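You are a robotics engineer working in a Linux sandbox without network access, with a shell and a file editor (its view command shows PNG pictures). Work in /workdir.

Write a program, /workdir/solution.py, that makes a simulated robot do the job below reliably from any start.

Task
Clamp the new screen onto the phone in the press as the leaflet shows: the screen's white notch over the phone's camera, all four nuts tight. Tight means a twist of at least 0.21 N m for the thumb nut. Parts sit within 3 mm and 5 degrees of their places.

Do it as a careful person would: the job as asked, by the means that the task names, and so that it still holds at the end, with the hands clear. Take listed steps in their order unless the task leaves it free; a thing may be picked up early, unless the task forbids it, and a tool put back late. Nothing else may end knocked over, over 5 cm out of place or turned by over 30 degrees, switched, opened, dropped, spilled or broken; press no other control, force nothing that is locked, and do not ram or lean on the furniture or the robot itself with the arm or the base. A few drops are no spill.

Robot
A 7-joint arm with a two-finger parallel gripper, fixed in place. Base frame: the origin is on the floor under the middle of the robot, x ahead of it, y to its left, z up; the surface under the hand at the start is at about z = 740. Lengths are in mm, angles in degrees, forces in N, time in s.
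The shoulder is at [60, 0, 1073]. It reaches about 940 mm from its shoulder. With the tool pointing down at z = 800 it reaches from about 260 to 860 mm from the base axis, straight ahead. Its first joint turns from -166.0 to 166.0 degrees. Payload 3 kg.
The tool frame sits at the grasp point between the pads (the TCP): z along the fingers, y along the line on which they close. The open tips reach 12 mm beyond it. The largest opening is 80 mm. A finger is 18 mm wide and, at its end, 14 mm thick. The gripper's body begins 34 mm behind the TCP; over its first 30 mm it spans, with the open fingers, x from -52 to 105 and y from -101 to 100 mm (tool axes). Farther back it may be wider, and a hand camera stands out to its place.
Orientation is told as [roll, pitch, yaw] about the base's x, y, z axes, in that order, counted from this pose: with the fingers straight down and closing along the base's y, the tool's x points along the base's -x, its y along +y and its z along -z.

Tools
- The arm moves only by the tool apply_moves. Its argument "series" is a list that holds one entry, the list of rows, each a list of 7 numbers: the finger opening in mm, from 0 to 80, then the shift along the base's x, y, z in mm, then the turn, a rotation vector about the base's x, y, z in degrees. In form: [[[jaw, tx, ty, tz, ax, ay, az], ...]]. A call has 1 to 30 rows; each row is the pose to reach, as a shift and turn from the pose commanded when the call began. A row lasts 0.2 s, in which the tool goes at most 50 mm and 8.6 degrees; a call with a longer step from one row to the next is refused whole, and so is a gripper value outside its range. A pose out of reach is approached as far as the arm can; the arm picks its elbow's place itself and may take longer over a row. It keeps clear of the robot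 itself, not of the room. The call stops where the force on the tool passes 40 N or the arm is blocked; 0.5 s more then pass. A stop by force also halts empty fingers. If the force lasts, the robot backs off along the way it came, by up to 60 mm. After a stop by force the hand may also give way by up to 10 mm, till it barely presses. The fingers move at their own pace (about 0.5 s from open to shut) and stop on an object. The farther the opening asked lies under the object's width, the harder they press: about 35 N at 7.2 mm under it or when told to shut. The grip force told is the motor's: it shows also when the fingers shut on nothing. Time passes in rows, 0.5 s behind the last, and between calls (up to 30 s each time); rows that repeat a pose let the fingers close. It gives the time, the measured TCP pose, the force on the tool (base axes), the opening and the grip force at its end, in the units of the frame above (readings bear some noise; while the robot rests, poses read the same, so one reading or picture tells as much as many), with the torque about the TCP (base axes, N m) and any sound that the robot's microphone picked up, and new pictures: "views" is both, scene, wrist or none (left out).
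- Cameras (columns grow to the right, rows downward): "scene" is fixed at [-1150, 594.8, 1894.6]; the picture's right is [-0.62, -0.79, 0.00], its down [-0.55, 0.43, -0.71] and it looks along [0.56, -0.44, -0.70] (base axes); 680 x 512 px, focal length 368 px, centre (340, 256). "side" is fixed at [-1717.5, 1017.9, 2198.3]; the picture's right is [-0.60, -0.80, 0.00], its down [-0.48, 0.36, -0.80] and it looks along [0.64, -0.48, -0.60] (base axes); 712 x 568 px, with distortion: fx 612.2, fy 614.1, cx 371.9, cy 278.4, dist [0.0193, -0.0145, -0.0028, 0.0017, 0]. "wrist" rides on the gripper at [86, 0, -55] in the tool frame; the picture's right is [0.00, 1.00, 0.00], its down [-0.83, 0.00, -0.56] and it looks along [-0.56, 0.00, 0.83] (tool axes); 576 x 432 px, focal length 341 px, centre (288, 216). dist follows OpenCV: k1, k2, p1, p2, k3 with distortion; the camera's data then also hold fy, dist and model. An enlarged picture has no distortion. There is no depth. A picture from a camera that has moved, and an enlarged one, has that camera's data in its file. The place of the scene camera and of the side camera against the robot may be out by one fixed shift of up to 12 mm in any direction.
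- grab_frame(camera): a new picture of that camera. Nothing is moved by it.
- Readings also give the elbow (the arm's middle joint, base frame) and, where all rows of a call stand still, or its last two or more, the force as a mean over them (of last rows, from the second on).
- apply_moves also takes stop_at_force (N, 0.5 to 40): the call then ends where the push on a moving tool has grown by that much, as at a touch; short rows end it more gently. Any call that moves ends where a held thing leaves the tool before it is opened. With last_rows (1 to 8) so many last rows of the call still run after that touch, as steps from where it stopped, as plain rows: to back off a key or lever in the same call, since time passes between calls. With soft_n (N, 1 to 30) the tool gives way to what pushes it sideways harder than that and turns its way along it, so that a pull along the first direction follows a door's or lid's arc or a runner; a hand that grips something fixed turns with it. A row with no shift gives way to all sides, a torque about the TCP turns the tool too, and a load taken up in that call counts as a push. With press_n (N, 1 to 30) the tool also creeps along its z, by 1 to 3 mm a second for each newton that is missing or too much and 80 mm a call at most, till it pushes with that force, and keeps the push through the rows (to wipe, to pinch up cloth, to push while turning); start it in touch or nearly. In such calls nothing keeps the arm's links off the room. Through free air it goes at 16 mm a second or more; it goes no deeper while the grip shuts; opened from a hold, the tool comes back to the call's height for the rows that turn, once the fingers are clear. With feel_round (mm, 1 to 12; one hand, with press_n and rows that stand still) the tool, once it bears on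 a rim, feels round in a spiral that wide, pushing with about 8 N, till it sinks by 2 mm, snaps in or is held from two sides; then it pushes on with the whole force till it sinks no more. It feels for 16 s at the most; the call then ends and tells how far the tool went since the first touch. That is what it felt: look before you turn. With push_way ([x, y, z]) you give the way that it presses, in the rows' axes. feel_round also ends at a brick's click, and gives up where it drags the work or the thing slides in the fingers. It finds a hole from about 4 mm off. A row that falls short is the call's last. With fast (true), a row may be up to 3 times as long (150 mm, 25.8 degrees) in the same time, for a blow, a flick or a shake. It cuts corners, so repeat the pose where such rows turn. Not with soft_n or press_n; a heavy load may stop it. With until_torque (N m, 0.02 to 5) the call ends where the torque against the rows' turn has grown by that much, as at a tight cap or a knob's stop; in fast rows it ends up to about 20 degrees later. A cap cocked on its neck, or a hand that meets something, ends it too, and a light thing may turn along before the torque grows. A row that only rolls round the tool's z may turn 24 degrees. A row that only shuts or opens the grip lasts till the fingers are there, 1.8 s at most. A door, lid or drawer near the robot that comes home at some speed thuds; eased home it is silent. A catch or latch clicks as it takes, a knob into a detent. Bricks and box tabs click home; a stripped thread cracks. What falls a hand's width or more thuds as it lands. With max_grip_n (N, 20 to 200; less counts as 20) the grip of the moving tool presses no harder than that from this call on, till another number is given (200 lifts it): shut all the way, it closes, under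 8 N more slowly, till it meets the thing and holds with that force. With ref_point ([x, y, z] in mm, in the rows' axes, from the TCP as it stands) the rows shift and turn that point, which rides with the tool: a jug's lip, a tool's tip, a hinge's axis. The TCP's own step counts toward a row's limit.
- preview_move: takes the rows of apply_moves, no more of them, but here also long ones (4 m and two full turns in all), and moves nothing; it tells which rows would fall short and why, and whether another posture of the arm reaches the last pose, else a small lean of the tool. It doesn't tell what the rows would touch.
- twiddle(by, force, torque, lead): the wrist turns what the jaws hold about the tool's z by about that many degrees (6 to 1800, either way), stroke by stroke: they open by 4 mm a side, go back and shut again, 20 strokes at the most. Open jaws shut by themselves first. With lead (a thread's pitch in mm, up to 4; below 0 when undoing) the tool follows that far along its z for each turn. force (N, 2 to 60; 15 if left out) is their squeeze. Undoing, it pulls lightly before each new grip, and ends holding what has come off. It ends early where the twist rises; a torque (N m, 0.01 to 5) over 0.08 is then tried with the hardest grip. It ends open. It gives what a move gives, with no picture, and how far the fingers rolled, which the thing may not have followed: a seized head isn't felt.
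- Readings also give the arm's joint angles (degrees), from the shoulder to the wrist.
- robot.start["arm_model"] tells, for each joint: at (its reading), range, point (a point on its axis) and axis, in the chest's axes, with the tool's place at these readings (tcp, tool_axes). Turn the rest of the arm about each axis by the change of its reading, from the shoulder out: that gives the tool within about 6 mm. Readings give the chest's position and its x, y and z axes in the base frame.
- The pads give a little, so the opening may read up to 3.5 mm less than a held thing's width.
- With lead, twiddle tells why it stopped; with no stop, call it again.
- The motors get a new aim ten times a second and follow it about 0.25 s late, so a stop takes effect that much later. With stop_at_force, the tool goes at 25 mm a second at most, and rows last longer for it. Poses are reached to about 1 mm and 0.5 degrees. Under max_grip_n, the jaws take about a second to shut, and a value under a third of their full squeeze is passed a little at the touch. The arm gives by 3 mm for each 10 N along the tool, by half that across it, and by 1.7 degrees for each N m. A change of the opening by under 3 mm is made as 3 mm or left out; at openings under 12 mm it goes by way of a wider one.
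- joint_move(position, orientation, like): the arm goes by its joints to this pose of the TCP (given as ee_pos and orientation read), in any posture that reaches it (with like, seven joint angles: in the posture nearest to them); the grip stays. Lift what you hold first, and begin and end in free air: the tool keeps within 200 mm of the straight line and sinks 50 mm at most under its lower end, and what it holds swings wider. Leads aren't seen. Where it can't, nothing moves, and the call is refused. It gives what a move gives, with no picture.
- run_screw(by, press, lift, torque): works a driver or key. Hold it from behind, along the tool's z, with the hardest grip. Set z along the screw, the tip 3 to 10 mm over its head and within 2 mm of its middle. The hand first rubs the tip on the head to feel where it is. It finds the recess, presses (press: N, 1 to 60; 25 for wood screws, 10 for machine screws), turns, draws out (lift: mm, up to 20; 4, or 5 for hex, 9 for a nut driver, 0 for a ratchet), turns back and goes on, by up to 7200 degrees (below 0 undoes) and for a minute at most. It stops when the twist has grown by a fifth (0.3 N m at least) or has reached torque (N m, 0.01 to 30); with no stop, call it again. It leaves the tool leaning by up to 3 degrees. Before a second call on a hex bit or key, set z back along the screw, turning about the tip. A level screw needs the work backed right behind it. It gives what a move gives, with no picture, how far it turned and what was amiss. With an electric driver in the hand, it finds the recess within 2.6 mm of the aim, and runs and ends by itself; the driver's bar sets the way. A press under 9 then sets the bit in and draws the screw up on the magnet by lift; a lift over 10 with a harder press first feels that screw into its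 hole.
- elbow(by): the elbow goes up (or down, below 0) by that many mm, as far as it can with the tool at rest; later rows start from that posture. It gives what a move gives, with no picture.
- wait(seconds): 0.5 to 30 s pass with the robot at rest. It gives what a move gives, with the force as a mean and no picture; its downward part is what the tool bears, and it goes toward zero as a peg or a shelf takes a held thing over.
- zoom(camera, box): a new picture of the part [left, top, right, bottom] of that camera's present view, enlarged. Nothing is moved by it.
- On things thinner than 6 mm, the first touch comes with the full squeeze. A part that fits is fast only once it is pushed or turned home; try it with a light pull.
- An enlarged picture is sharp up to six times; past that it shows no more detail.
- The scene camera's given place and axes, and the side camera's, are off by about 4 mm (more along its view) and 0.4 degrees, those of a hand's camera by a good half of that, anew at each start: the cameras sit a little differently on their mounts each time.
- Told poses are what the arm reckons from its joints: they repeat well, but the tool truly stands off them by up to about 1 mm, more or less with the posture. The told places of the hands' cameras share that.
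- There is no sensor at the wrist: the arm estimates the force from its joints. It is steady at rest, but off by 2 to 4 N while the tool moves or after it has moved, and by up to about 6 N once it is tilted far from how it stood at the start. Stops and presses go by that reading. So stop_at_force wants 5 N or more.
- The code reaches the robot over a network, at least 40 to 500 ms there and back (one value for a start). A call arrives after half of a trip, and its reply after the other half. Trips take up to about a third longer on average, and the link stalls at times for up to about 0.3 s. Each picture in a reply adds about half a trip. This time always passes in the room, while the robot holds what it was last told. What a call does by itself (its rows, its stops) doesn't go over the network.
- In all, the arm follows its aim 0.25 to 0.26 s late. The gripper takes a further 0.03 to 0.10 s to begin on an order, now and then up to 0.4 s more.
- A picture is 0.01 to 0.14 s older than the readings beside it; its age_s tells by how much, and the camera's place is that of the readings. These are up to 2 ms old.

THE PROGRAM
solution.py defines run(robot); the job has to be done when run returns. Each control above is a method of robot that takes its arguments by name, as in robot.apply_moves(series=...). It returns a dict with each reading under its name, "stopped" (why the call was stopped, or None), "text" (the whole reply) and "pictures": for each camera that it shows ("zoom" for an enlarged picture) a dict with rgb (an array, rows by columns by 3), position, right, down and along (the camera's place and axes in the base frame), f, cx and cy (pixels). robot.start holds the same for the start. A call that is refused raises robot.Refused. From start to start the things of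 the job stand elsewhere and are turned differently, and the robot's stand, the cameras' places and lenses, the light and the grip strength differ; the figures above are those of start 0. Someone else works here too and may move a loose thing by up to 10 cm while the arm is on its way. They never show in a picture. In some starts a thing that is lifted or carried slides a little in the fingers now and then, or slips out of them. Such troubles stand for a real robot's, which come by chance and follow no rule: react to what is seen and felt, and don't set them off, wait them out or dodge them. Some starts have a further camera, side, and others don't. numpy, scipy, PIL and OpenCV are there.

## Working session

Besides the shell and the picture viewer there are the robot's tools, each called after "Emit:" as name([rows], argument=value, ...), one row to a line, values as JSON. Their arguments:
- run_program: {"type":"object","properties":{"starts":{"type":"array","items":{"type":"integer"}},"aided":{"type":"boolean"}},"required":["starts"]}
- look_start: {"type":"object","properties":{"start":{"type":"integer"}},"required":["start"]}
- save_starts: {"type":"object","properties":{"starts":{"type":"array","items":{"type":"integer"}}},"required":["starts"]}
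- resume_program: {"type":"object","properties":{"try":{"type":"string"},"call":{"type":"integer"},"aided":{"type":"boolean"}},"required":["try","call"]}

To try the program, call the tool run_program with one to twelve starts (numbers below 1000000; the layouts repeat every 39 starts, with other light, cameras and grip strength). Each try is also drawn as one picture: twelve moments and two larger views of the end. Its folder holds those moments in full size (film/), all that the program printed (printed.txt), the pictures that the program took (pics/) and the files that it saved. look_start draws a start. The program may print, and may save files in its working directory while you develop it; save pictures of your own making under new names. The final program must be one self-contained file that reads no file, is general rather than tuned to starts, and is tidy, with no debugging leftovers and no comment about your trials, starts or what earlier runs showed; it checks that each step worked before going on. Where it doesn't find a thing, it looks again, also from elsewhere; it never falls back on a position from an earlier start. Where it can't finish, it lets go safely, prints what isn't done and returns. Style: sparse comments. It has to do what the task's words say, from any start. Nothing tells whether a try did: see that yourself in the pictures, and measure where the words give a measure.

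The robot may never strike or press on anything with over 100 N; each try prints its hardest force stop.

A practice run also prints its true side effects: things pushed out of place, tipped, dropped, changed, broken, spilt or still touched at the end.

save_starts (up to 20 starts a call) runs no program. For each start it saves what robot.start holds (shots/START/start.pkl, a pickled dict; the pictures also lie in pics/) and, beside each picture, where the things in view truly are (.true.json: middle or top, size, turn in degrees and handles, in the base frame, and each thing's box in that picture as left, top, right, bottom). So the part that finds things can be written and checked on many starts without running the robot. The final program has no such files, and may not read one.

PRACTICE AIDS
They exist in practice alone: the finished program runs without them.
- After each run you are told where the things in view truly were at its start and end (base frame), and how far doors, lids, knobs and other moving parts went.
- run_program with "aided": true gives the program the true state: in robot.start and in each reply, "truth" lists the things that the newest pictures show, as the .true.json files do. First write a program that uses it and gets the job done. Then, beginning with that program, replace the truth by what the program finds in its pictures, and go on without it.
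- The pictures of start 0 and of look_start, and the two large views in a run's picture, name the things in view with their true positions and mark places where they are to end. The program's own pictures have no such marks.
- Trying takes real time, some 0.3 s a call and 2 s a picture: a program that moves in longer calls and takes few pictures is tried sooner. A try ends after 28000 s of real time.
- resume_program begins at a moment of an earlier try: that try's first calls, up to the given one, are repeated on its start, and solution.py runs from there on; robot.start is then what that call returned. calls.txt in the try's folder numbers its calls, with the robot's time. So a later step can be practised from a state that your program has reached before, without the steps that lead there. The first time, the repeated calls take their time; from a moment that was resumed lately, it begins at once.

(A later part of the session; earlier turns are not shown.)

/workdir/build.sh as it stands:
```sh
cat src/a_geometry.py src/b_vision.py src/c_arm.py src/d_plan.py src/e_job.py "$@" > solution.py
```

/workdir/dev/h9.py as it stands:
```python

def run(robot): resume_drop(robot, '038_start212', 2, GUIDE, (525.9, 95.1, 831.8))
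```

```bash
cd /workdir && cat dev/drop.py dev/short.sh; grep -n "" runs/042_start234/log.txt | awk -F: '{print}' | sed -n '/^[0-9]*:3[0-9][0-9]\./p' | cut -c1-220 | head -40
```

```text
# dev: drops every part once on its way to the press
import random as _random
DROPPED, CARRY = set(), [False]
DROP_KINDS = (GUIDE, PHONE, SCREEN, PAD, BRIDGE, NUT)
_follow, _travel, _insert, _install2 = Arm.follow, Bench.travel, Job.insert, Job.install
def insert(self, seat):
    CARRY[0] = len(self.built) not in DROPPED and self.held.shape in DROP_KINDS
    return _insert(self, seat)
def follow(self, path, **options):
    if not (CARRY[0] and JOB.held): return _follow(self, path, **options)
    CARRY[0] = False; DROPPED.add(len(JOB.built))
    rng = _random.Random(int(self.reply['t'] * 10))
    near = [k for k, p in enumerate(path) if apart(p, path[-1])[0] < 90]
    k = rng.choice(near) if rng.random() < 0.5 else rng.randrange(len(path))
    k = max(0, k - 1); first = max(0, k - 15)
    if first and not _follow(self, path[:first]): return False
    rows = [[0 if i < k else min(80, JOB.held_width + 12), *change_to(p, self.aim).tolist()] for i, p in list(enumerate(path + path[-1:] * 3))[first:k + 3]]
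    self.robot.apply_moves(series=[rows])
    reply = self.robot.apply_moves(series=[[[rows[-1][0], 0, 0, 0, 0, 0, 0]]])
    reply['stopped'] = 'DEV: the held thing left the tool'; self.note(reply)
    log('DROP', JOB.held.shape.name, 'over', apply(inverse(JOB.base.pose), apply(self.tool, JOB.held.middle)))
    return False
def install2(self, shape, seats):
    n, t = len(self.built), self.arm.reply['t']
    try:
        _install2(self, shape, seats); log(f"RESULT {shape.name} ok {self.arm.reply['t'] - t:.0f}")
    except Stuck as e:
        save_state(self, f'stuck{n}.pkl'); print(f"RESULT {shape.name} STUCK: {e}")
        if self.held or shape is not NUT and shape is not BRIDGE: raise
        self.built.append(Thing(shape, [s for s in seats if not any(p.shape is shape and apart(p.pose, s)[0] < 20 for p in self.built)][0]))
def add_nut(self):
    self.install(NUT, [pose((*STUD * way, STUD_TOP - 3), yaw=yaw) for yaw in range(0, 360, 40) for way in QUADRANTS]); return True
Arm.follow, Job.insert, Job.install, Job.add_nut, Job.tighten = follow, insert, install2, add_nut, lambda *a: True
def print(*a):
    log('!!', *a)
    if 'slipped' not in a[0]: builtins.print(f"[{JOB.arm.reply['t']}]", *a)
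sed -E 's/(nut|pad|phone|screen|bridge)\[[^]]*\][0-9.\/]* ?//g' runs/$1/log.txt | grep -v "down:\|gripped\|base:" | cut -c1-170
74:306.8 parts: nut[670, 186, 756]0.99 nut[541, 122, 755]0.98 nut[407, 187, 755]0.96 nut[471, 287, 755]0.95 bridge[397, 335, 764]0.95 pad[627, 258, 753]0.92 bridge[516, 20, 763]0.85 guide[-14, 507, 754]0.94/26 screen[167
75:306.8 PLAN corner guide cost 1.5 tips [0.  6.5 5. ] pitch 0 tilt 0 open 40 twist 66 wd 529
76:312.2   hover: match 0.96 at [276.95 563.59 757.66] moved [-0.26 -0.31  0.26] [-0.    0.   -0.03] err [ 0.95 -1.41  1.66] yaw 45 tilt 0 #41
77:316.9   down: off [ 0.49  0.26 -0.26] [ 0.14 -0.28  0.2 ] F [0.9, 0.3, 1.8] w 39.8 0.1 q7 -62.5 
78:318.1   gripped: off [ 0.49  0.26 -0.26] [ 0.14 -0.28  0.2 ] F [0.7, -0.2, 2.2] w 25.5 37.1 q7 -62.5 
79:324.1   held: match 0.93 at [358.98 441.51 825.14] moved [ 0.77 -0.64  0.27] [-0.08 -0.17  0.05] err [ 0.98 -1.49  2.14] yaw -61 tilt 0 #42
80:324.1   base: match 0.93 at [291.71 437.9  774.24] moved [ 0.1  -0.11 -0.09] [-0.    0.    0.08] err [ 0.71 -1.1   1.24] yaw -151 tilt 0 #43
81:330.9   seated: off [-0.47  0.18  0.39] [-0.08 -0.16  0.13] F [2.2, -0.4, 5.5] w 25.5 37.3 q7 13.4 
82:334.8   check: match 0.95 at [358.04 442.82 770.06] moved [-0.5   0.08  0.81] [-0.22 -0.13 -0.05] err [ 1.04 -1.18  2.06] yaw -61 tilt 0 #44
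85:339.2 parts: nut[670, 186, 756]0.99 nut[541, 122, 755]0.98 nut[407, 187, 755]0.96 nut[471, 287, 755]0.95 bridge[397, 335, 764]0.95 pad[627, 258, 753]0.92 bridge[516, 20, 763]0.85 screen[167, 583, 756]0.99 phone[239, 6
86:339.2 PLAN corner guide cost 3.3 tips [0.   6.5  6.25] pitch 8 tilt 21 open 34 twist -4 wd 427
87:348.1   hover: match 0.96 at [-14.48 506.94 755.62] moved [ 0.12 -0.54  0.96] [ 0.1  -1.11 -0.08] err [ 1.52 -1.06  2.62] yaw 1 tilt 26 #46
88:352.9   down: off [ 0.15  0.15 -0.06] [0.15 0.09 0.21] F [2.6, -0.3, 1.1] w 33.8 0.0 q7 54.8 
89:354.1   gripped: off [ 0.15 -0.05 -0.16] [ 0.05  0.08 -0.19] F [3.2, -1.1, 0.5] w 25.5 36.9 q7 55.0 
90:358.0     stop: DEV: the held thing left the tool [16.7, 499.8, 787.8] [4.0, 0.4, 0.7]
91:358.0     heard: thud, thud
93:358.0 SLIP [ 16.7 499.8 787.8] w 37.5 DEV: the held thing left the tool
95:371.5 parts: guide[65, 428, 799]0.42/93 guide[63, 416, 764]0.34/40 guide[69, 408, 776]0.34/33
96:371.5 parts: nut[670, 186, 756]0.99 nut[541, 122, 755]0.98 nut[407, 187, 755]0.96 nut[471, 287, 755]0.95 bridge[397, 335, 764]0.95 pad[627, 258, 753]0.92 bridge[516, 20, 763]0.85 screen[167, 583, 756]0.99 phone[239, 6
97:397.2 parts: nut[541, 122, 755]0.99 nut[669, 186, 758]0.98 pad[627, 259, 753]0.97 nut[407, 188, 755]0.95 nut[470, 287, 755]0.95 bridge[397, 336, 764]0.94 phone[239, 688, 752]0.92 screen[168, 583, 757]0.91 bridge[516, 
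```

```bash
cd /workdir && awk '/SLIP \[478.6/{f=1} f' runs/042_start237/log.txt | cut -c1-230 | head -150
```

```text
635.9 SLIP [478.6  30.2 862.1] w 67.0 DEV: the held thing left the tool
!! Trying again: the phone slipped out of the fingers.
656.3 parts: phone[521, 45, 781]0.60/66 phone[529, 37, 771]0.59/66 phone[527, 53, 776]0.59/62
656.3 parts: pad[367, -160, 752]0.99 nut[390, -260, 755]0.99 nut[551, -271, 755]0.99 nut[576, -323, 755]0.98 nut[415, -337, 755]0.97 bridge[322, -29, 763]0.93 bridge[503, -195, 763]0.90 screen[480, 279, 756]0.88
688.3 parts: nut[551, -270, 755]0.99 screen[480, 278, 756]0.99 nut[576, -323, 755]0.99 pad[367, -160, 752]0.98 nut[415, -337, 755]0.97 bridge[323, -29, 763]0.95 nut[389, -260, 755]0.93 bridge[503, -196, 763]0.90
715.8 parts: nut[551, -270, 755]1.00 nut[576, -322, 755]0.99 pad[367, -160, 752]0.98 nut[389, -260, 755]0.97 nut[415, -337, 755]0.97 screen[480, 278, 757]0.97 bridge[503, -195, 763]0.96 bridge[322, -29, 763]0.95
741.3 parts: phone[527, 43, 768]0.60/65 phone[527, 44, 768]0.59/65 phone[514, 61, 792]0.59/65
741.3 parts: nut[551, -270, 755]1.00 nut[576, -322, 755]0.99 pad[367, -160, 752]0.98 nut[389, -260, 755]0.97 nut[415, -337, 755]0.97 screen[480, 278, 757]0.97 bridge[503, -195, 763]0.96 bridge[322, -29, 763]0.95
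771.2 parts: phone[320, 402, 769]0.61/77 phone[320, 398, 769]0.61/77 phone[307, 409, 749]0.54/75
771.2 parts: nut[551, -270, 755]1.00 nut[576, -322, 755]0.99 pad[367, -160, 752]0.98 nut[389, -260, 755]0.97 nut[415, -337, 755]0.97 screen[480, 278, 757]0.97 bridge[503, -195, 763]0.96 bridge[322, -29, 763]0.95
802.4 parts: phone[583, 479, 762]0.65/79 phone[641, 368, 752]0.65/72 phone[579, 479, 762]0.64/79
802.4 parts: nut[551, -270, 755]1.00 nut[576, -322, 755]0.99 pad[367, -160, 752]0.98 nut[389, -260, 755]0.97 nut[415, -337, 755]0.97 screen[480, 278, 757]0.97 bridge[503, -195, 763]0.96 bridge[322, -29, 763]0.95
831.8 parts: phone[319, 239, 770]0.64/81 phone[295, 271, 723]0.60/57 phone[322, 325, 765]0.51/57
831.8 parts: nut[551, -270, 755]1.00 nut[576, -322, 755]0.99 pad[367, -160, 752]0.98 nut[389, -260, 755]0.97 nut[415, -337, 755]0.97 bridge[503, -195, 763]0.96 bridge[322, -29, 763]0.95 screen[480, 278, 756]0.98 phone[320, 240, 77
847.3 parts: nut[551, -270, 755]1.00 nut[576, -322, 755]0.99 pad[367, -160, 752]0.98 nut[389, -260, 755]0.97 nut[415, -337, 755]0.97 bridge[503, -195, 763]0.96 bridge[322, -29, 763]0.95 screen[481, 278, 756]0.99 phone[316, 244, 77
847.3 PLAN phone cost inf
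847.3 ASIDE [ 2.35 -9.72  0.  ] top True tilt 180 cost 100.1 at [315.78 243.52 816.04]
859.9   drawn: off [ -0.13   0.5  -18.04] [-0.21 -0.07  0.31] F [0.1, 1.6, 0.7] w 0.0 17.3 q7 2.4 
865.6 parts: nut[551, -270, 755]1.00 nut[576, -322, 755]0.99 pad[367, -160, 752]0.98 nut[389, -260, 755]0.97 nut[415, -337, 755]0.97 bridge[503, -195, 763]0.96 bridge[322, -29, 763]0.95 screen[481, 278, 756]0.99 phone[313, 234, 77
865.6 PLAN phone cost inf
865.6 ASIDE [ 2.19 -9.76  0.  ] top True tilt 164 cost 102.1 at [315.77 235.84 818.64]
878.7   drawn: off [  0.43  -0.19 -12.64] [ 0.14  0.13 -0.33] F [0.6, 1.4, 0.7] w 0.0 22.4 q7 0.4 
884.4 parts: nut[551, -270, 755]1.00 nut[576, -322, 755]0.99 pad[367, -160, 752]0.98 nut[389, -260, 755]0.97 nut[415, -337, 755]0.97 bridge[503, -195, 763]0.96 bridge[322, -29, 763]0.95 screen[481, 278, 756]0.99 phone[313, 224, 77
884.4 PLAN phone cost inf
884.4 ASIDE [  3.99 -19.6    0.  ] top True tilt 180 cost 104.6 at [312.96 223.79 816.69]
899.4   drawn: off [ -0.04   0.01 -12.69] [-0.01 -0.14  0.2 ] F [1.0, 2.3, 0.6] w 0.0 22.5 q7 95.7 
906.7 parts: nut[551, -270, 755]1.00 nut[576, -322, 755]0.99 pad[367, -160, 752]0.98 nut[389, -260, 755]0.97 nut[415, -337, 755]0.97 bridge[503, -195, 763]0.96 bridge[322, -29, 763]0.95 screen[481, 278, 756]0.99 phone[314, 204, 77
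906.7 PLAN phone cost inf
906.7 ASIDE [  3.06 -19.76   0.  ] top True tilt 180 cost 102.9 at [313.86 204.11 816.8 ]
925.1   drawn: off [  0.18  -0.25 -23.7 ] [ 0.36  0.03 -0.1 ] F [0.0, 0.5, 0.4] w 0.0 26.0 q7 -203.7 
935.1 parts: nut[551, -270, 755]1.00 nut[576, -322, 755]0.99 pad[367, -160, 752]0.98 nut[389, -260, 755]0.97 nut[415, -337, 755]0.97 bridge[503, -195, 763]0.96 bridge[322, -29, 763]0.95 screen[481, 278, 756]0.99 phone[313, 184, 77
935.1 PLAN phone cost inf
935.1 ASIDE [  3.16 -29.83   0.  ] top True tilt 148 cost 100.1 at [318.15 187.93 819.68]
948.8   drawn: off [ -0.11  -0.4  -21.88] [ 0.14  0.1  -0.26] F [0.6, -0.3, 0.3] w 0.0 25.4 q7 -0.7 
954.4 parts: nut[551, -270, 755]1.00 nut[576, -322, 755]0.99 pad[367, -160, 752]0.98 nut[389, -260, 755]0.97 nut[415, -337, 755]0.97 bridge[503, -195, 763]0.96 bridge[322, -29, 763]0.95 screen[481, 278, 756]0.99 phone[313, 154, 77
954.4 PLAN phone cost inf
954.4 ASIDE [ 10.42 -17.07   0.  ] top True tilt 172 cost 100.1 at [314.13 155.11 817.94]
968.4   drawn: off [ -0.35  -0.24 -18.54] [ 0.1  -0.17  0.1 ] F [0.3, 0.7, 0.7] w 0.0 25.7 q7 -1.7 
974.2 parts: nut[551, -270, 755]1.00 nut[576, -322, 755]0.99 pad[367, -160, 752]0.98 nut[389, -260, 755]0.97 nut[415, -337, 755]0.97 bridge[503, -195, 763]0.96 screen[481, 278, 756]0.99 bridge[322, -29, 764]0.96 phone[314, 139, 77
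974.2 PLAN phone cost inf
974.2 ASIDE [  9.61 -17.54   0.  ] top True tilt 172 cost 103.2 at [315.05 139.71 818.3 ]
993.7   drawn: off [  0.34   0.53 -18.4 ] [ 0.32 -0.17  0.16] F [0.5, 1.2, -1.0] w 0.0 23.0 q7 -154.8 
996.0 UNWIND [85.3, -21.6, -72.4, 167.9, -41.8, 34.4, -155.3]
1007.8 parts: nut[551, -270, 755]1.00 nut[576, -322, 755]0.99 pad[367, -160, 752]0.98 nut[389, -260, 755]0.97 nut[415, -337, 755]0.97 bridge[503, -195, 763]0.96 screen[481, 278, 756]0.99 bridge[322, -29, 764]0.96
!! Trying again: the phone was not seen where it had been.
1024.9 parts: phone[299, 140, 778]0.62/73 phone[301, 175, 770]0.61/73 phone[300, 143, 774]0.59/73
1024.9 parts: nut[551, -270, 755]1.00 nut[576, -322, 755]0.99 pad[367, -160, 752]0.98 nut[389, -260, 755]0.97 nut[415, -337, 755]0.97 bridge[503, -195, 763]0.96 screen[481, 278, 756]0.99 bridge[322, -29, 764]0.96
1054.2 parts: nut[576, -323, 755]0.99 nut[389, -260, 755]0.98 pad[367, -160, 752]0.98 screen[480, 278, 756]0.97 nut[551, -271, 755]0.97 nut[415, -337, 755]0.96 bridge[323, -29, 763]0.94 bridge[503, -195, 763]0.89
1080.0 parts: nut[576, -322, 755]1.00 nut[551, -270, 755]1.00 nut[389, -260, 755]0.99 nut[415, -337, 755]0.98 screen[480, 278, 756]0.98 pad[367, -160, 752]0.97 bridge[503, -195, 763]0.95 bridge[322, -29, 763]0.95
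1104.8 parts: phone[529, 47, 773]0.60/60 phone[522, 50, 777]0.58/65 phone[524, 42, 775]0.57/65
1104.8 parts: nut[576, -322, 755]1.00 nut[551, -270, 755]1.00 nut[389, -260, 755]0.99 nut[415, -337, 755]0.98 screen[480, 278, 756]0.98 pad[367, -160, 752]0.97 bridge[503, -195, 763]0.95 bridge[322, -29, 763]0.95
1135.0 parts: phone[321, 396, 767]0.64/77 phone[321, 389, 769]0.61/77 phone[320, 400, 769]0.60/77
1135.0 parts: nut[576, -322, 755]1.00 nut[551, -270, 755]1.00 nut[389, -260, 755]0.99 nut[415, -337, 755]0.98 screen[480, 278, 756]0.98 pad[367, -160, 752]0.97 bridge[503, -195, 763]0.95 bridge[322, -29, 763]0.95
1166.1 parts: phone[581, 480, 759]0.64/79 phone[642, 425, 751]0.62/70 phone[641, 415, 753]0.62/70
1166.1 parts: nut[576, -322, 755]1.00 nut[551, -270, 755]1.00 nut[389, -260, 755]0.99 nut[415, -337, 755]0.98 screen[480, 278, 756]0.98 pad[367, -160, 752]0.97 bridge[503, -195, 763]0.95 bridge[322, -29, 763]0.95
1195.5 parts: phone[295, 289, 724]0.65/57 phone[295, 291, 724]0.62/57 phone[321, 228, 754]0.51/58
1195.5 parts: nut[576, -322, 755]1.00 nut[551, -270, 755]1.00 nut[389, -260, 755]0.99 nut[415, -337, 755]0.98 pad[367, -160, 752]0.97 bridge[503, -195, 763]0.95 bridge[322, -29, 763]0.95 screen[481, 278, 756]0.94
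1226.2 parts: phone[635, 288, 770]0.65/68 phone[635, 279, 770]0.64/68 phone[635, 283, 770]0.64/68
1226.2 parts: nut[576, -322, 755]1.00 nut[551, -270, 755]1.00 nut[389, -260, 755]0.99 nut[415, -337, 755]0.98 pad[367, -160, 752]0.97 bridge[503, -195, 763]0.95 bridge[322, -29, 763]0.95 screen[479, 278, 756]0.89
1256.8 parts: phone[303, 164, 758]0.54/56 phone[304, 121, 759]0.53/56 phone[302, 85, 733]0.52/58
1256.8 parts: nut[576, -322, 755]1.00 nut[551, -270, 755]1.00 nut[389, -260, 755]0.99 nut[415, -337, 755]0.98 pad[367, -160, 752]0.97 bridge[503, -195, 763]0.95 bridge[322, -29, 763]0.95 screen[479, 278, 756]0.89
1287.5 parts: phone[634, 143, 767]0.74/65 phone[684, 136, 776]0.72/57 phone[634, 157, 770]0.72/64
1287.5 parts: nut[576, -322, 755]1.00 nut[551, -270, 755]1.00 nut[389, -260, 755]0.99 nut[415, -337, 755]0.98 pad[367, -160, 752]0.97 bridge[503, -195, 763]0.95 bridge[322, -29, 763]0.95 screen[479, 278, 756]0.89 phone[633, 157, 7
1301.9 parts: nut[576, -322, 755]1.00 nut[551, -270, 755]1.00 nut[389, -260, 755]0.99 nut[415, -337, 755]0.98 pad[367, -160, 752]0.97 bridge[503, -195, 763]0.95 bridge[322, -29, 763]0.95 screen[479, 278, 756]0.89 phone[636, 156, 7
1301.9 PLAN phone cost inf
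1301.9 ASIDE [-9.65 -2.62  0.  ] top True tilt 180 cost 100.1 at [636.41 156.21 815.43]
1315.7   drawn: off [  0.24  -0.39 -20.33] [0.07 0.12 0.14] F [1.1, 0.9, 0.3] w 0.0 24.9 q7 -9.3 
1321.4 parts: nut[576, -322, 755]1.00 nut[551, -270, 755]1.00 nut[389, -260, 755]0.99 nut[415, -337, 755]0.98 pad[367, -160, 752]0.97 bridge[503, -195, 763]0.95 bridge[322, -29, 763]0.95 screen[479, 278, 756]0.89 phone[635, 154, 7
1321.4 PLAN phone cost inf
1321.4 ASIDE [-9.66 -2.58  0.  ] top True tilt 164 cost 102.1 at [632.02 152.82 819.61]
1335.9   drawn: off [ -0.46  -0.04 -25.31] [0.09 0.02 0.17] F [1.1, 0.6, 0.4] w 0.0 22.7 q7 -13.8 
1342.0 parts: nut[576, -322, 755]1.00 nut[551, -270, 755]1.00 nut[389, -260, 755]0.99 nut[415, -337, 755]0.98 pad[367, -160, 752]0.97 bridge[503, -195, 763]0.95 bridge[322, -29, 763]0.95 screen[479, 278, 756]0.89 phone[635, 149, 7
1342.0 PLAN phone cost inf
1342.0 ASIDE [-9.68 -2.5   0.  ] top True tilt 164 cost 104.1 at [638.08 149.44 822.27]
1356.4   drawn: off [  0.71   0.66 -22.17] [-0.25 -0.17 -0.11] F [0.8, 0.0, 1.5] w 0.0 20.3 q7 -5.7 
1362.2 parts: nut[576, -322, 755]1.00 nut[551, -270, 755]1.00 nut[389, -260, 755]0.99 nut[415, -337, 755]0.98 pad[367, -160, 752]0.97 bridge[503, -195, 763]0.95 bridge[322, -29, 763]0.95 screen[479, 278, 756]0.89 phone[634, 146, 7
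1362.2 PLAN phone cost inf
1362.2 ASIDE [-9.69 -2.47  0.  ] top True tilt 148 cost 104.1 at [627.66 144.58 825.61]
1377.7   drawn: off [ -0.07  -0.61 -30.01] [-0.05  0.19  0.01] F [0.0, 0.7, -0.2] w 0.0 25.2 q7 -22.0 
1384.4 parts: nut[576, -322, 755]1.00 nut[551, -270, 755]1.00 nut[389, -260, 755]0.99 nut[415, -337, 755]0.98 pad[367, -160, 752]0.97 bridge[503, -195, 763]0.95 bridge[322, -29, 763]0.95 screen[479, 278, 756]0.89 phone[634, 144, 7
1384.4 PLAN phone cost inf
1384.4 ASIDE [-9.7  -2.44  0.  ] top True tilt 180 cost 108.6 at [633.57 144.05 825.14]
1401.2   drawn: off [ -0.57  -0.12 -15.44] [ 0.   -0.41  0.1 ] F [0.9, 0.5, 0.5] w 0.0 26.3 q7 74.0 
1408.8 parts: nut[576, -322, 755]1.00 nut[551, -270, 755]1.00 nut[389, -260, 755]0.99 nut[415, -337, 755]0.98 pad[367, -160, 752]0.97 bridge[503, -195, 763]0.95 bridge[322, -29, 763]0.95 screen[479, 278, 756]0.89 phone[632, 142, 7
1408.8 PLAN phone cost inf
1408.8 ASIDE [-9.71 -2.4   0.  ] top True tilt 156 cost 106.5 at [633.01 136.93 830.02]
1425.5   drawn: off [  0.1   -0.12 -30.42] [0.01 0.38 0.25] F [0.0, -0.5, 0.4] w 0.0 26.2 q7 47.8 
1433.1 parts: nut[576, -322, 755]1.00 nut[551, -270, 755]1.00 nut[389, -260, 755]0.99 nut[415, -337, 755]0.98 pad[367, -160, 752]0.97 bridge[503, -195, 763]0.95 bridge[322, -29, 763]0.95 screen[479, 278, 756]0.89 phone[631, 140, 7
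1433.1 PLAN phone cost inf
1433.1 ASIDE [-9.71 -2.37  0.  ] top True tilt 172 cost 108.9 at [629.52 139.19 832.09]
1452.7   drawn: off [  0.29   0.39 -14.29] [-0.05  0.19 -0.03] F [1.0, 0.4, 0.9] w 0.0 20.3 q7 -169.6 
1463.0 parts: nut[576, -322, 755]1.00 nut[551, -270, 755]1.00 nut[389, -260, 755]0.99 nut[415, -337, 755]0.98 pad[367, -160, 752]0.97 bridge[503, -195, 763]0.95 bridge[322, -29, 763]0.95 screen[479, 278, 756]0.89 phone[631, 137, 7
1463.0 PLAN phone cost inf
1463.0 ASIDE [-9.72 -2.34  0.  ] top True tilt 148 cost 106.1 at [636.96 138.73 836.56]
1477.3   drawn: off [  0.07  -0.19 -20.06] [-0.02  0.1   0.08] F [0.1, 1.0, -0.4] w 0.0 25.8 q7 -4.4 
1483.0 parts: nut[576, -322, 755]1.00 nut[551, -270, 755]1.00 nut[389, -260, 755]0.99 nut[415, -337, 755]0.98 pad[367, -160, 752]0.97 bridge[503, -195, 763]0.95 bridge[322, -29, 763]0.95 screen[479, 278, 756]0.89 phone[631, 134, 7
1483.0 PLAN phone cost inf
1483.0 ASIDE [-9.73 -2.29  0.  ] top True tilt 172 cost 108.9 at [632.31 134.68 837.73]
1502.2   drawn: off [ -0.28   0.01 -24.63] [-0.07 -0.12 -0.03] F [-0.3, 0.7, 0.8] w 0.0 26.1 q7 -174.2 
1512.3 parts: nut[576, -322, 755]1.00 nut[551, -270, 755]1.00 nut[389, -260, 755]0.99 nut[415, -337, 755]0.98 pad[367, -160, 752]0.97 bridge[503, -195, 763]0.95 bridge[322, -29, 763]0.95 screen[479, 278, 756]0.89 phone[630, 132, 7
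1512.3 PLAN phone cost inf
1512.3 ASIDE [-9.74 -2.26  0.  ] top True tilt 140 cost 104.5 at [631.29 124.54 841.96]
1529.6   drawn: off [  0.46   0.02 -25.86] [-0.    0.   -0.05] F [1.0, 1.9, 1.1] w 0.0 16.9 q7 38.8 
1537.2 parts: nut[576, -322, 755]1.00 nut[551, -270, 755]1.00 nut[389, -260, 755]0.99 nut[415, -337, 755]0.98 pad[367, -160, 752]0.97 bridge[503, -195, 763]0.95 bridge[322, -29, 763]0.95 screen[479, 278, 756]0.89 phone[628, 130, 8
1537.2 PLAN phone cost inf
1537.2 ASIDE [-9.75 -2.23  0.  ] top True tilt 140 cost 104.9 at [620.32 128.12 844.2 ]
1555.7   drawn: off [ -0.17  -0.1  -27.6 ] [-0.17  0.06 -0.01] F [0.3, 1.3, 0.3] w 0.0 25.7 q7 -39.5 
1565.8 parts: nut[576, -322, 755]1.00 nut[551, -270, 755]1.00 nut[389, -260, 755]0.99 nut[415, -337, 755]0.98 pad[367, -160, 752]0.97 bridge[503, -195, 763]0.95 bridge[322, -29, 763]0.95 screen[479, 278, 756]0.89
!! Trying again: the phone was not seen where it had been.
1586.6 parts: phone[701, 171, 747]0.77/64 phone[637, 74, 771]0.73/71 phone[691, 117, 782]0.73/62
1586.6 parts: nut[576, -322, 755]1.00 nut[551, -270, 755]1.00 nut[389, -260, 755]0.99 nut[415, -337, 755]0.98 pad[367, -160, 752]0.97 bridge[503, -195, 763]0.95 bridge[322, -29, 763]0.95 screen[479, 278, 756]0.89 phone[636, 73, 77
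1586.6 PLAN phone cost inf
1586.6 ASIDE [-9.92 -1.25  0.  ] top True tilt 180 cost 100.1 at [636.43  72.75 814.55]
1613.4   drawn: off [  0.59  -0.2  -23.65] [-0.28 -0.14  0.21] F [0.9, 0.4, 1.0] w 0.0 16.5 q7 -0.3 
1619.3 parts: nut[576, -322, 755]1.00 nut[551, -270, 755]1.00 nut[389, -260, 755]0.99 nut[415, -337, 755]0.98 pad[367, -160, 752]0.97 bridge[503, -195, 763]0.95 bridge[322, -29, 763]0.95 screen[479, 278, 756]0.89 phone[635, 72, 77
1619.3 PLAN phone cost inf
1619.3 ASIDE [-9.92 -1.23  0.  ] top True tilt 164 cost 102.1 at [631.74  71.12 819.18]
1634.8   drawn: off [  0.08   0.31 -19.68] [ 0.15  0.32 -0.24] F [0.5, 0.9, 0.5] w 0.0 26.4 q7 -1.3 
1641.1 parts: nut[576, -322, 755]1.00 nut[551, -270, 755]1.00 nut[389, -260, 755]0.99 nut[415, -337, 755]0.98 pad[367, -160, 752]0.97 bridge[503, -195, 763]0.95 bridge[322, -29, 763]0.95 screen[479, 278, 756]0.89 phone[634, 70, 78
1641.1 PLAN phone cost inf
1641.1 ASIDE [-9.93 -1.2   0.  ] top True tilt 164 cost 104.1 at [637.53  69.97 822.98]
1655.7   drawn: off [  0.4   -0.47 -21.38] [ 0.31 -0.16 -0.09] F [0.9, 0.3, 1.0] w 0.0 25.1 q7 -0.1 
1661.7 parts: nut[576, -322, 755]1.00 nut[551, -270, 755]1.00 nut[389, -260, 755]0.99 nut[415, -337, 755]0.98 pad[367, -160, 752]0.97 bridge[503, -195, 763]0.95 bridge[322, -29, 763]0.95 screen[479, 278, 756]0.89 phone[634, 71, 78
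1661.7 PLAN phone cost inf
1661.7 ASIDE [-9.92 -1.23  0.  ] top True tilt 180 cost 108.6 at [633.95  70.93 822.96]
1679.0   drawn: off [ -0.43   0.69 -25.16] [-0.22  0.17  0.05] F [0.9, 0.1, 1.6] w 0.0 17.0 q7 82.8 
1686.6 parts: nut[576, -322, 755]1.00 nut[551, -270, 755]1.00 nut[389, -260, 755]0.99 nut[415, -337, 755]0.98 pad[367, -160, 752]0.97 bridge[503, -195, 763]0.95 bridge[322, -29, 763]0.95 screen[479, 278, 756]0.89 phone[633, 69, 78
1686.6 PLAN phone cost inf
1686.6 ASIDE [-9.93 -1.19  0.  ] top True tilt 148 cost 106.1 at [639.19  69.28 829.02]
1703.1   drawn: off [  0.14  -0.19 -27.52] [-0.2   0.28  0.09] F [2.2, 0.1, 1.1] w 0.0 25.6 q7 0.4 
1709.0 parts: nut[576, -322, 755]1.00 nut[551, -270, 755]1.00 nut[389, -260, 755]0.99 nut[415, -337, 755]0.98 pad[367, -160, 752]0.97 bridge[503, -195, 763]0.95 bridge[322, -29, 763]0.95 screen[479, 278, 756]0.89 phone[633, 72, 78
1709.0 PLAN phone cost inf
1709.0 ASIDE [-9.92 -1.25  0.  ] top True tilt 180 cost 110.9 at [632.64  72.16 829.49]
1728.7   drawn: off [  0.18  -0.41 -15.09] [-0.2  -0.02 -0.08] F [0.8, 1.5, 1.0] w 0.0 25.8 q7 -165.4 
1738.9 parts: nut[576, -322, 755]1.00 nut[551, -270, 755]1.00 nut[389, -260, 755]0.99 nut[415, -337, 755]0.98 pad[367, -160, 752]0.97 bridge[503, -195, 763]0.95 bridge[322, -29, 763]0.95 screen[479, 278, 756]0.89 phone[631, 71, 79
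1738.9 PLAN phone cost inf
1738.9 ASIDE [-9.92 -1.23  0.  ] top True tilt 148 cost 102.1 at [624.73  70.16 834.89]
1754.7   drawn: off [  0.5    0.08 -24.79] [-0.03  0.2   0.22] F [0.4, 0.8, 0.8] w 0.0 25.4 q7 -4.3 
1761.7 parts: nut[576, -322, 755]1.00 nut[551, -270, 755]1.00 nut[389, -260, 755]0.99 nut[415, -337, 755]0.98 pad[367, -160, 752]0.97 bridge[503, -195, 763]0.95 bridge[322, -29, 763]0.95 screen[479, 278, 756]0.89
!! Trying again: the phone was not seen where it had been.
saved stuck4.pkl 1761.7
!! RESULT phone STUCK: the phone could not be put in its place
!! Stopped: the phone could not be put in its place.
!! Not done: 1 x phone to put in, 1 x screen to put in, 1 x press pad to put in, 2 x clamp bridge to put in, 4 x thumb nut to put in, 4 x thumb nut to tighten.
saved end.pkl 1766.9
```

```bash
cd /workdir && ls runs/042_start237 runs/042_start237/film | head -60; cat dev/show.py; cat dev/hooks.py | head -120; cat dev/rec.py; cat dev/mkres.sh
```

```text
runs/042_start237:
calls.txt
end.pkl
film
film.png
log.txt
pics
printed.txt
solution.py
state0.pkl
state1.pkl
state2.pkl
state3.pkl
state4.pkl
stuck4.pkl

runs/042_start237/film:
00_0s.png
01_59s.png
02_98s.png
03_174s.png
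04_275s.png
05_439s.png
06_613s.png
07_847s.png
08_1045s.png
09_1287s.png
10_1504s.png
11_1767s.png
import glob,cv2,sys,numpy as np
f=sorted(glob.glob(f'runs/{sys.argv[1]}/pics/*zoom*.png'),key=lambda s:int(s.split('/')[-1].split('_')[0]))
ks=list(map(int,sys.argv[2:]))
ims=[cv2.putText(cv2.resize(cv2.imread(f[k-1]),(400,300)),str(k),(5,20),0,0.6,(255,255,0),1) for k in ks]
ims+=[ims[0]*0]*(-len(ims)%3)
cv2.imwrite('tmp/v1.png',np.vstack([np.hstack(ims[i:i+3]) for i in range(0,len(ims),3)]))
print([f[k-1].split('/')[-1] for k in ks])


import pickle, time, builtins
np.set_printoptions(precision=2, suppress=True, legacy='1.25')
JOB = None
LOG = open('log.txt', 'w', buffering=1)
def log(*a): builtins.print(*a, file=LOG)
def print(*a):
    log('!!', *a); builtins.print(f"[{JOB.arm.reply['t']}]", *a)
def note(tag, a=None, b=None, c=None):
    arm = JOB.arm; t = arm.reply['t']
    if tag == 'parts':
        log(f"{t} parts:", ' '.join(f"{x.shape.name.split()[-1]}{x.middle.round().astype(int).tolist()}{x.match:.2f}" + (f"/{tilt(x.pose):.0f}" if tilt(x.pose) > 3 else '') for x in a))
    elif tag == 'plan':
        g = b.grasp
        log(f"{t} PLAN {a.shape.name} cost {b.cost:.1f}", *(() if g is None else ('tips', apply(g.tool, (0, 0, 12)), 'pitch', round(180 - tilt(g.tool)), 'tilt', round(180 - tilt(a.pose @ g.tool)), 'open', b[2], 'twist', round(twist(a.pose @ g.tool)), 'wd', round(wrist_distance(a.pose @ g.tool)))))
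    elif tag == 'zoom':
        global TRUTH, ZOOMS
        TRUTH = a.get('truth') or []; ZOOMS += 1
        if ZOOMS == 1: log(list(a))
    elif tag == 'text':
        log(f"{t}", a)
    elif b is None:
        log(f"{t}   {tag}: off", arm.tool[:3, 3] - a[:3, 3], rotvec(arm.tool[:3, :3] @ a[:3, :3].T), 'F', arm.reply['force'], 'w', arm.width, arm.reply['grasp_force'], 'q7', arm.reply['joint angles'][6], (arm.reply['stopped'] or '')[:70])
    else:
        log(f"{t}   {tag}: match {a.match:.2f} at", a.middle, 'moved', a.middle - b.middle, rotvec(a.pose[:3, :3] @ b.pose[:3, :3].T), truth_of(a), f'#{ZOOMS}')
TRUTH, ZOOMS = [], 0
def truth_of(a):
    near = [x for x in TRUTH if a.shape.name.split()[-1] == x['name'].split()[-1] and np.linalg.norm(a.middle - x['centre']) < 25]
    return 'err %s yaw %d tilt %d' % (a.middle - near[0]['centre'], near[0]['yaw'], near[0]['tilt']) if near else ''

SHAPES = {s.name: s for s in (GUIDE, PHONE, SCREEN, PAD, BRIDGE, NUT, BASE, MAT, LEAFLET, RESTS)}
def save_state(job, name):
    f = lambda x: x and (x.shape.name, x.pose, x.match)
    pickle.dump(dict(mat=f(job.mat), leaflet=f(job.leaflet), rests=f(job.rests), base=f(job.base), held=f(job.held), held_width=job.held_width,
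                     loose=list(map(f, job.loose)), built=list(map(f, job.built)), mount=job.arm.mount, jaw=job.arm.jaw, lens=job.arm.lens, t=job.arm.reply['t']), open(name, 'wb'))
    log('saved', name, job.arm.reply['t'])
def load_state(robot, name):
    global JOB
    d = pickle.load(open(name, 'rb')); g = lambda x: x and Thing(SHAPES[x[0]], x[1], x[2])
    robot.start['pictures'] = {'wrist': dict(rgb=np.zeros((432, 576, 3)), f=d['lens'][1], cx=288, cy=216)}
    JOB = job = Job(robot)
    job.mat, job.base, job.held = (g(d[k]) for k in ('mat', 'base', 'held')); job.leaflet, job.rests = map(g, d['fixtures'] if 'fixtures' in d else (d['leaflet'], d['rests']))
    job.loose, job.built, job.held_width = list(map(g, d['loose'])), list(map(g, d['built'])), d['held_width']
    job.arm.mount[:] = d['mount']; job.arm.jaw = d['jaw']
    return job
_init, _install = Bench.__init__, Job.install
def init(self, robot):
    global JOB
    JOB = self; _init(self, robot)
def install(self, shape, seats):
    save_state(self, f'state{len(self.built)}.pkl'); return _install(self, shape, seats)
Job.__init__, Job.install = init, install

_note = Arm.note
def anote(self, reply, aim=None):
    s = reply.get('stopped') or ''
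    if s and 'twist' not in s: log(f"{reply['t']}     stop: {s[:110]}", reply['ee_pos'], reply['force'])
    for l in reply.get('text', '').split('\n'):
        if l.startswith('sound') or 'heard' in l: log(f"{reply['t']}     {l[:150]}")
    _note(self, reply, aim)
Arm.note = anote

def can_follow(self, path):
    samples = path[::-1][::len(path) // 30 + 1][::-1]
    text = self.robot.preview_move(series=self.rows(samples))["text"]
    ok = "would fall short: row" not in text
    if not ok: log(f"{self.reply['t']}     preview ({len(samples)} rows, q {self.reply['joint angles']}, twist {twist(path[0]):.0f}->{twist(path[-1]):.0f}):", text[:420].replace('\n', ' | '))
    return ok
Arm.can_follow = can_follow
import sys,pickle,time,glob,re,json,os
exec(''.join(open(f'src/{f}.py').read() for f in ('a_geometry','b_vision','c_arm','d_plan','e_job')))
np.set_printoptions(precision=2,suppress=True,legacy='1.25') if np.__version__>='2' else np.set_printoptions(precision=2,suppress=True)
SHAPES = {s.name: s for s in (GUIDE, PHONE, SCREEN, PAD, BRIDGE, NUT, BASE, MAT, LEAFLET, RESTS)}
NOM=pose(CAMERA_AT, turn(y=-CAMERA_LEAN) @ turn(z=90))
def draw(view, things, others=(), s=2, col=(0,255,0)):
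    im=cv2.resize(view.rgb[...,::-1],None,fx=s,fy=s,interpolation=cv2.INTER_CUBIC)
    for t in things:
        P=apply(t.pose,t.shape.edges[view.sees(t,others),:3])
        for u in view.project(P)[0]: cv2.circle(im,tuple(np.round(((u+.5)*s-.5)*8).astype(int).tolist()),9,col,-1,16,3)
    return im
def state(run,n):
    d=pickle.load(open(f'runs/{run}/state{n}.pkl','rb')); g=lambda x: x and Thing(SHAPES[x[0]], x[1], x[2])
    return dict(d, base=g(d['base']), mat=g(d['mat']), fixtures=[g(x) for x in d.get('fixtures') or [d['leaflet'],d.get('rests')] if x], built=list(map(g,d['built'])), loose=list(map(g,d['loose'])))
def zoom(run,k,jaw,mount):
    f=sorted(glob.glob(f'runs/{run}/pics/*_zoom.png'),key=lambda f:int(f.split('/')[-1].split('_')[0]))[k-1]
    p=json.load(open(f[:-3]+'json')); p['rgb']=cv2.imread(f)[...,::-1].copy()
    v=View(p,np.eye(4),jaw,mount); v.tool=v.told@inverse(NOM); return v
def vec(s): return np.array(s.split(),float)
def records(run):
    n=0; shape=None
    for l in open(f'runs/{run}/log.txt'):
        if l.startswith('saved state'): n=int(re.search(r'state(\d+)',l).group(1))
        m=re.match(r'\S+ PLAN (.*) cost',l)
        if m: shape=SHAPES[m.group(1)]
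        m=re.match(r'\S+\s+(\w+): match (\S+) at \[(.*?)\] moved \[(.*?)\] \[(.*?)\] (?:err \[(.*?)\] yaw (\S+) tilt (\S+))? ?#(\d+)',l)
        if m and m.group(6): yield dict(tag=m.group(1),n=n,shape=shape,match=float(m.group(2)),at=vec(m.group(3)),moved=vec(m.group(4)),rot=vec(m.group(5)),true=vec(m.group(3))-vec(m.group(6)),yaw=float(m.group(7)),tilt=float(m.group(8)),k=int(m.group(9)))
RUNS=[f.split('/')[1] for f in sorted(glob.glob('runs/014_*'))]
# usage: mkres.sh run k  -> builds a resume program for the k-th slip of that run, prints the call
python3 - $1 $2 <<'EOP'
import sys,re
run,k=sys.argv[1],int(sys.argv[2]); found=[]
for l in open(f'runs/{run}/log.txt'):
    m=re.match(r'saved state(\d+)',l)
    if m: n=int(m.group(1))
    m=re.match(r'(\S+) SLIP \[(.*?)\]',l)
    if m: found.append((n,m.group(1),m.group(2).split()))
n,t,p=found[k]
shape=(['GUIDE']*4+['PHONE','SCREEN','PAD']+['BRIDGE']*2+['NUT']*4)[n]
open('dev/h9.py','w').write(f"\ndef run(robot): resume_drop(robot, '{run}', {n}, {shape}, ({', '.join(p)}))\n")
print(shape,t,[l.strip() for l in open(f'runs/{run}/calls.txt') if f' {t} s' in l])
EOP
sh build.sh dev/hooks.py dev/res.py dev/h9.py
```

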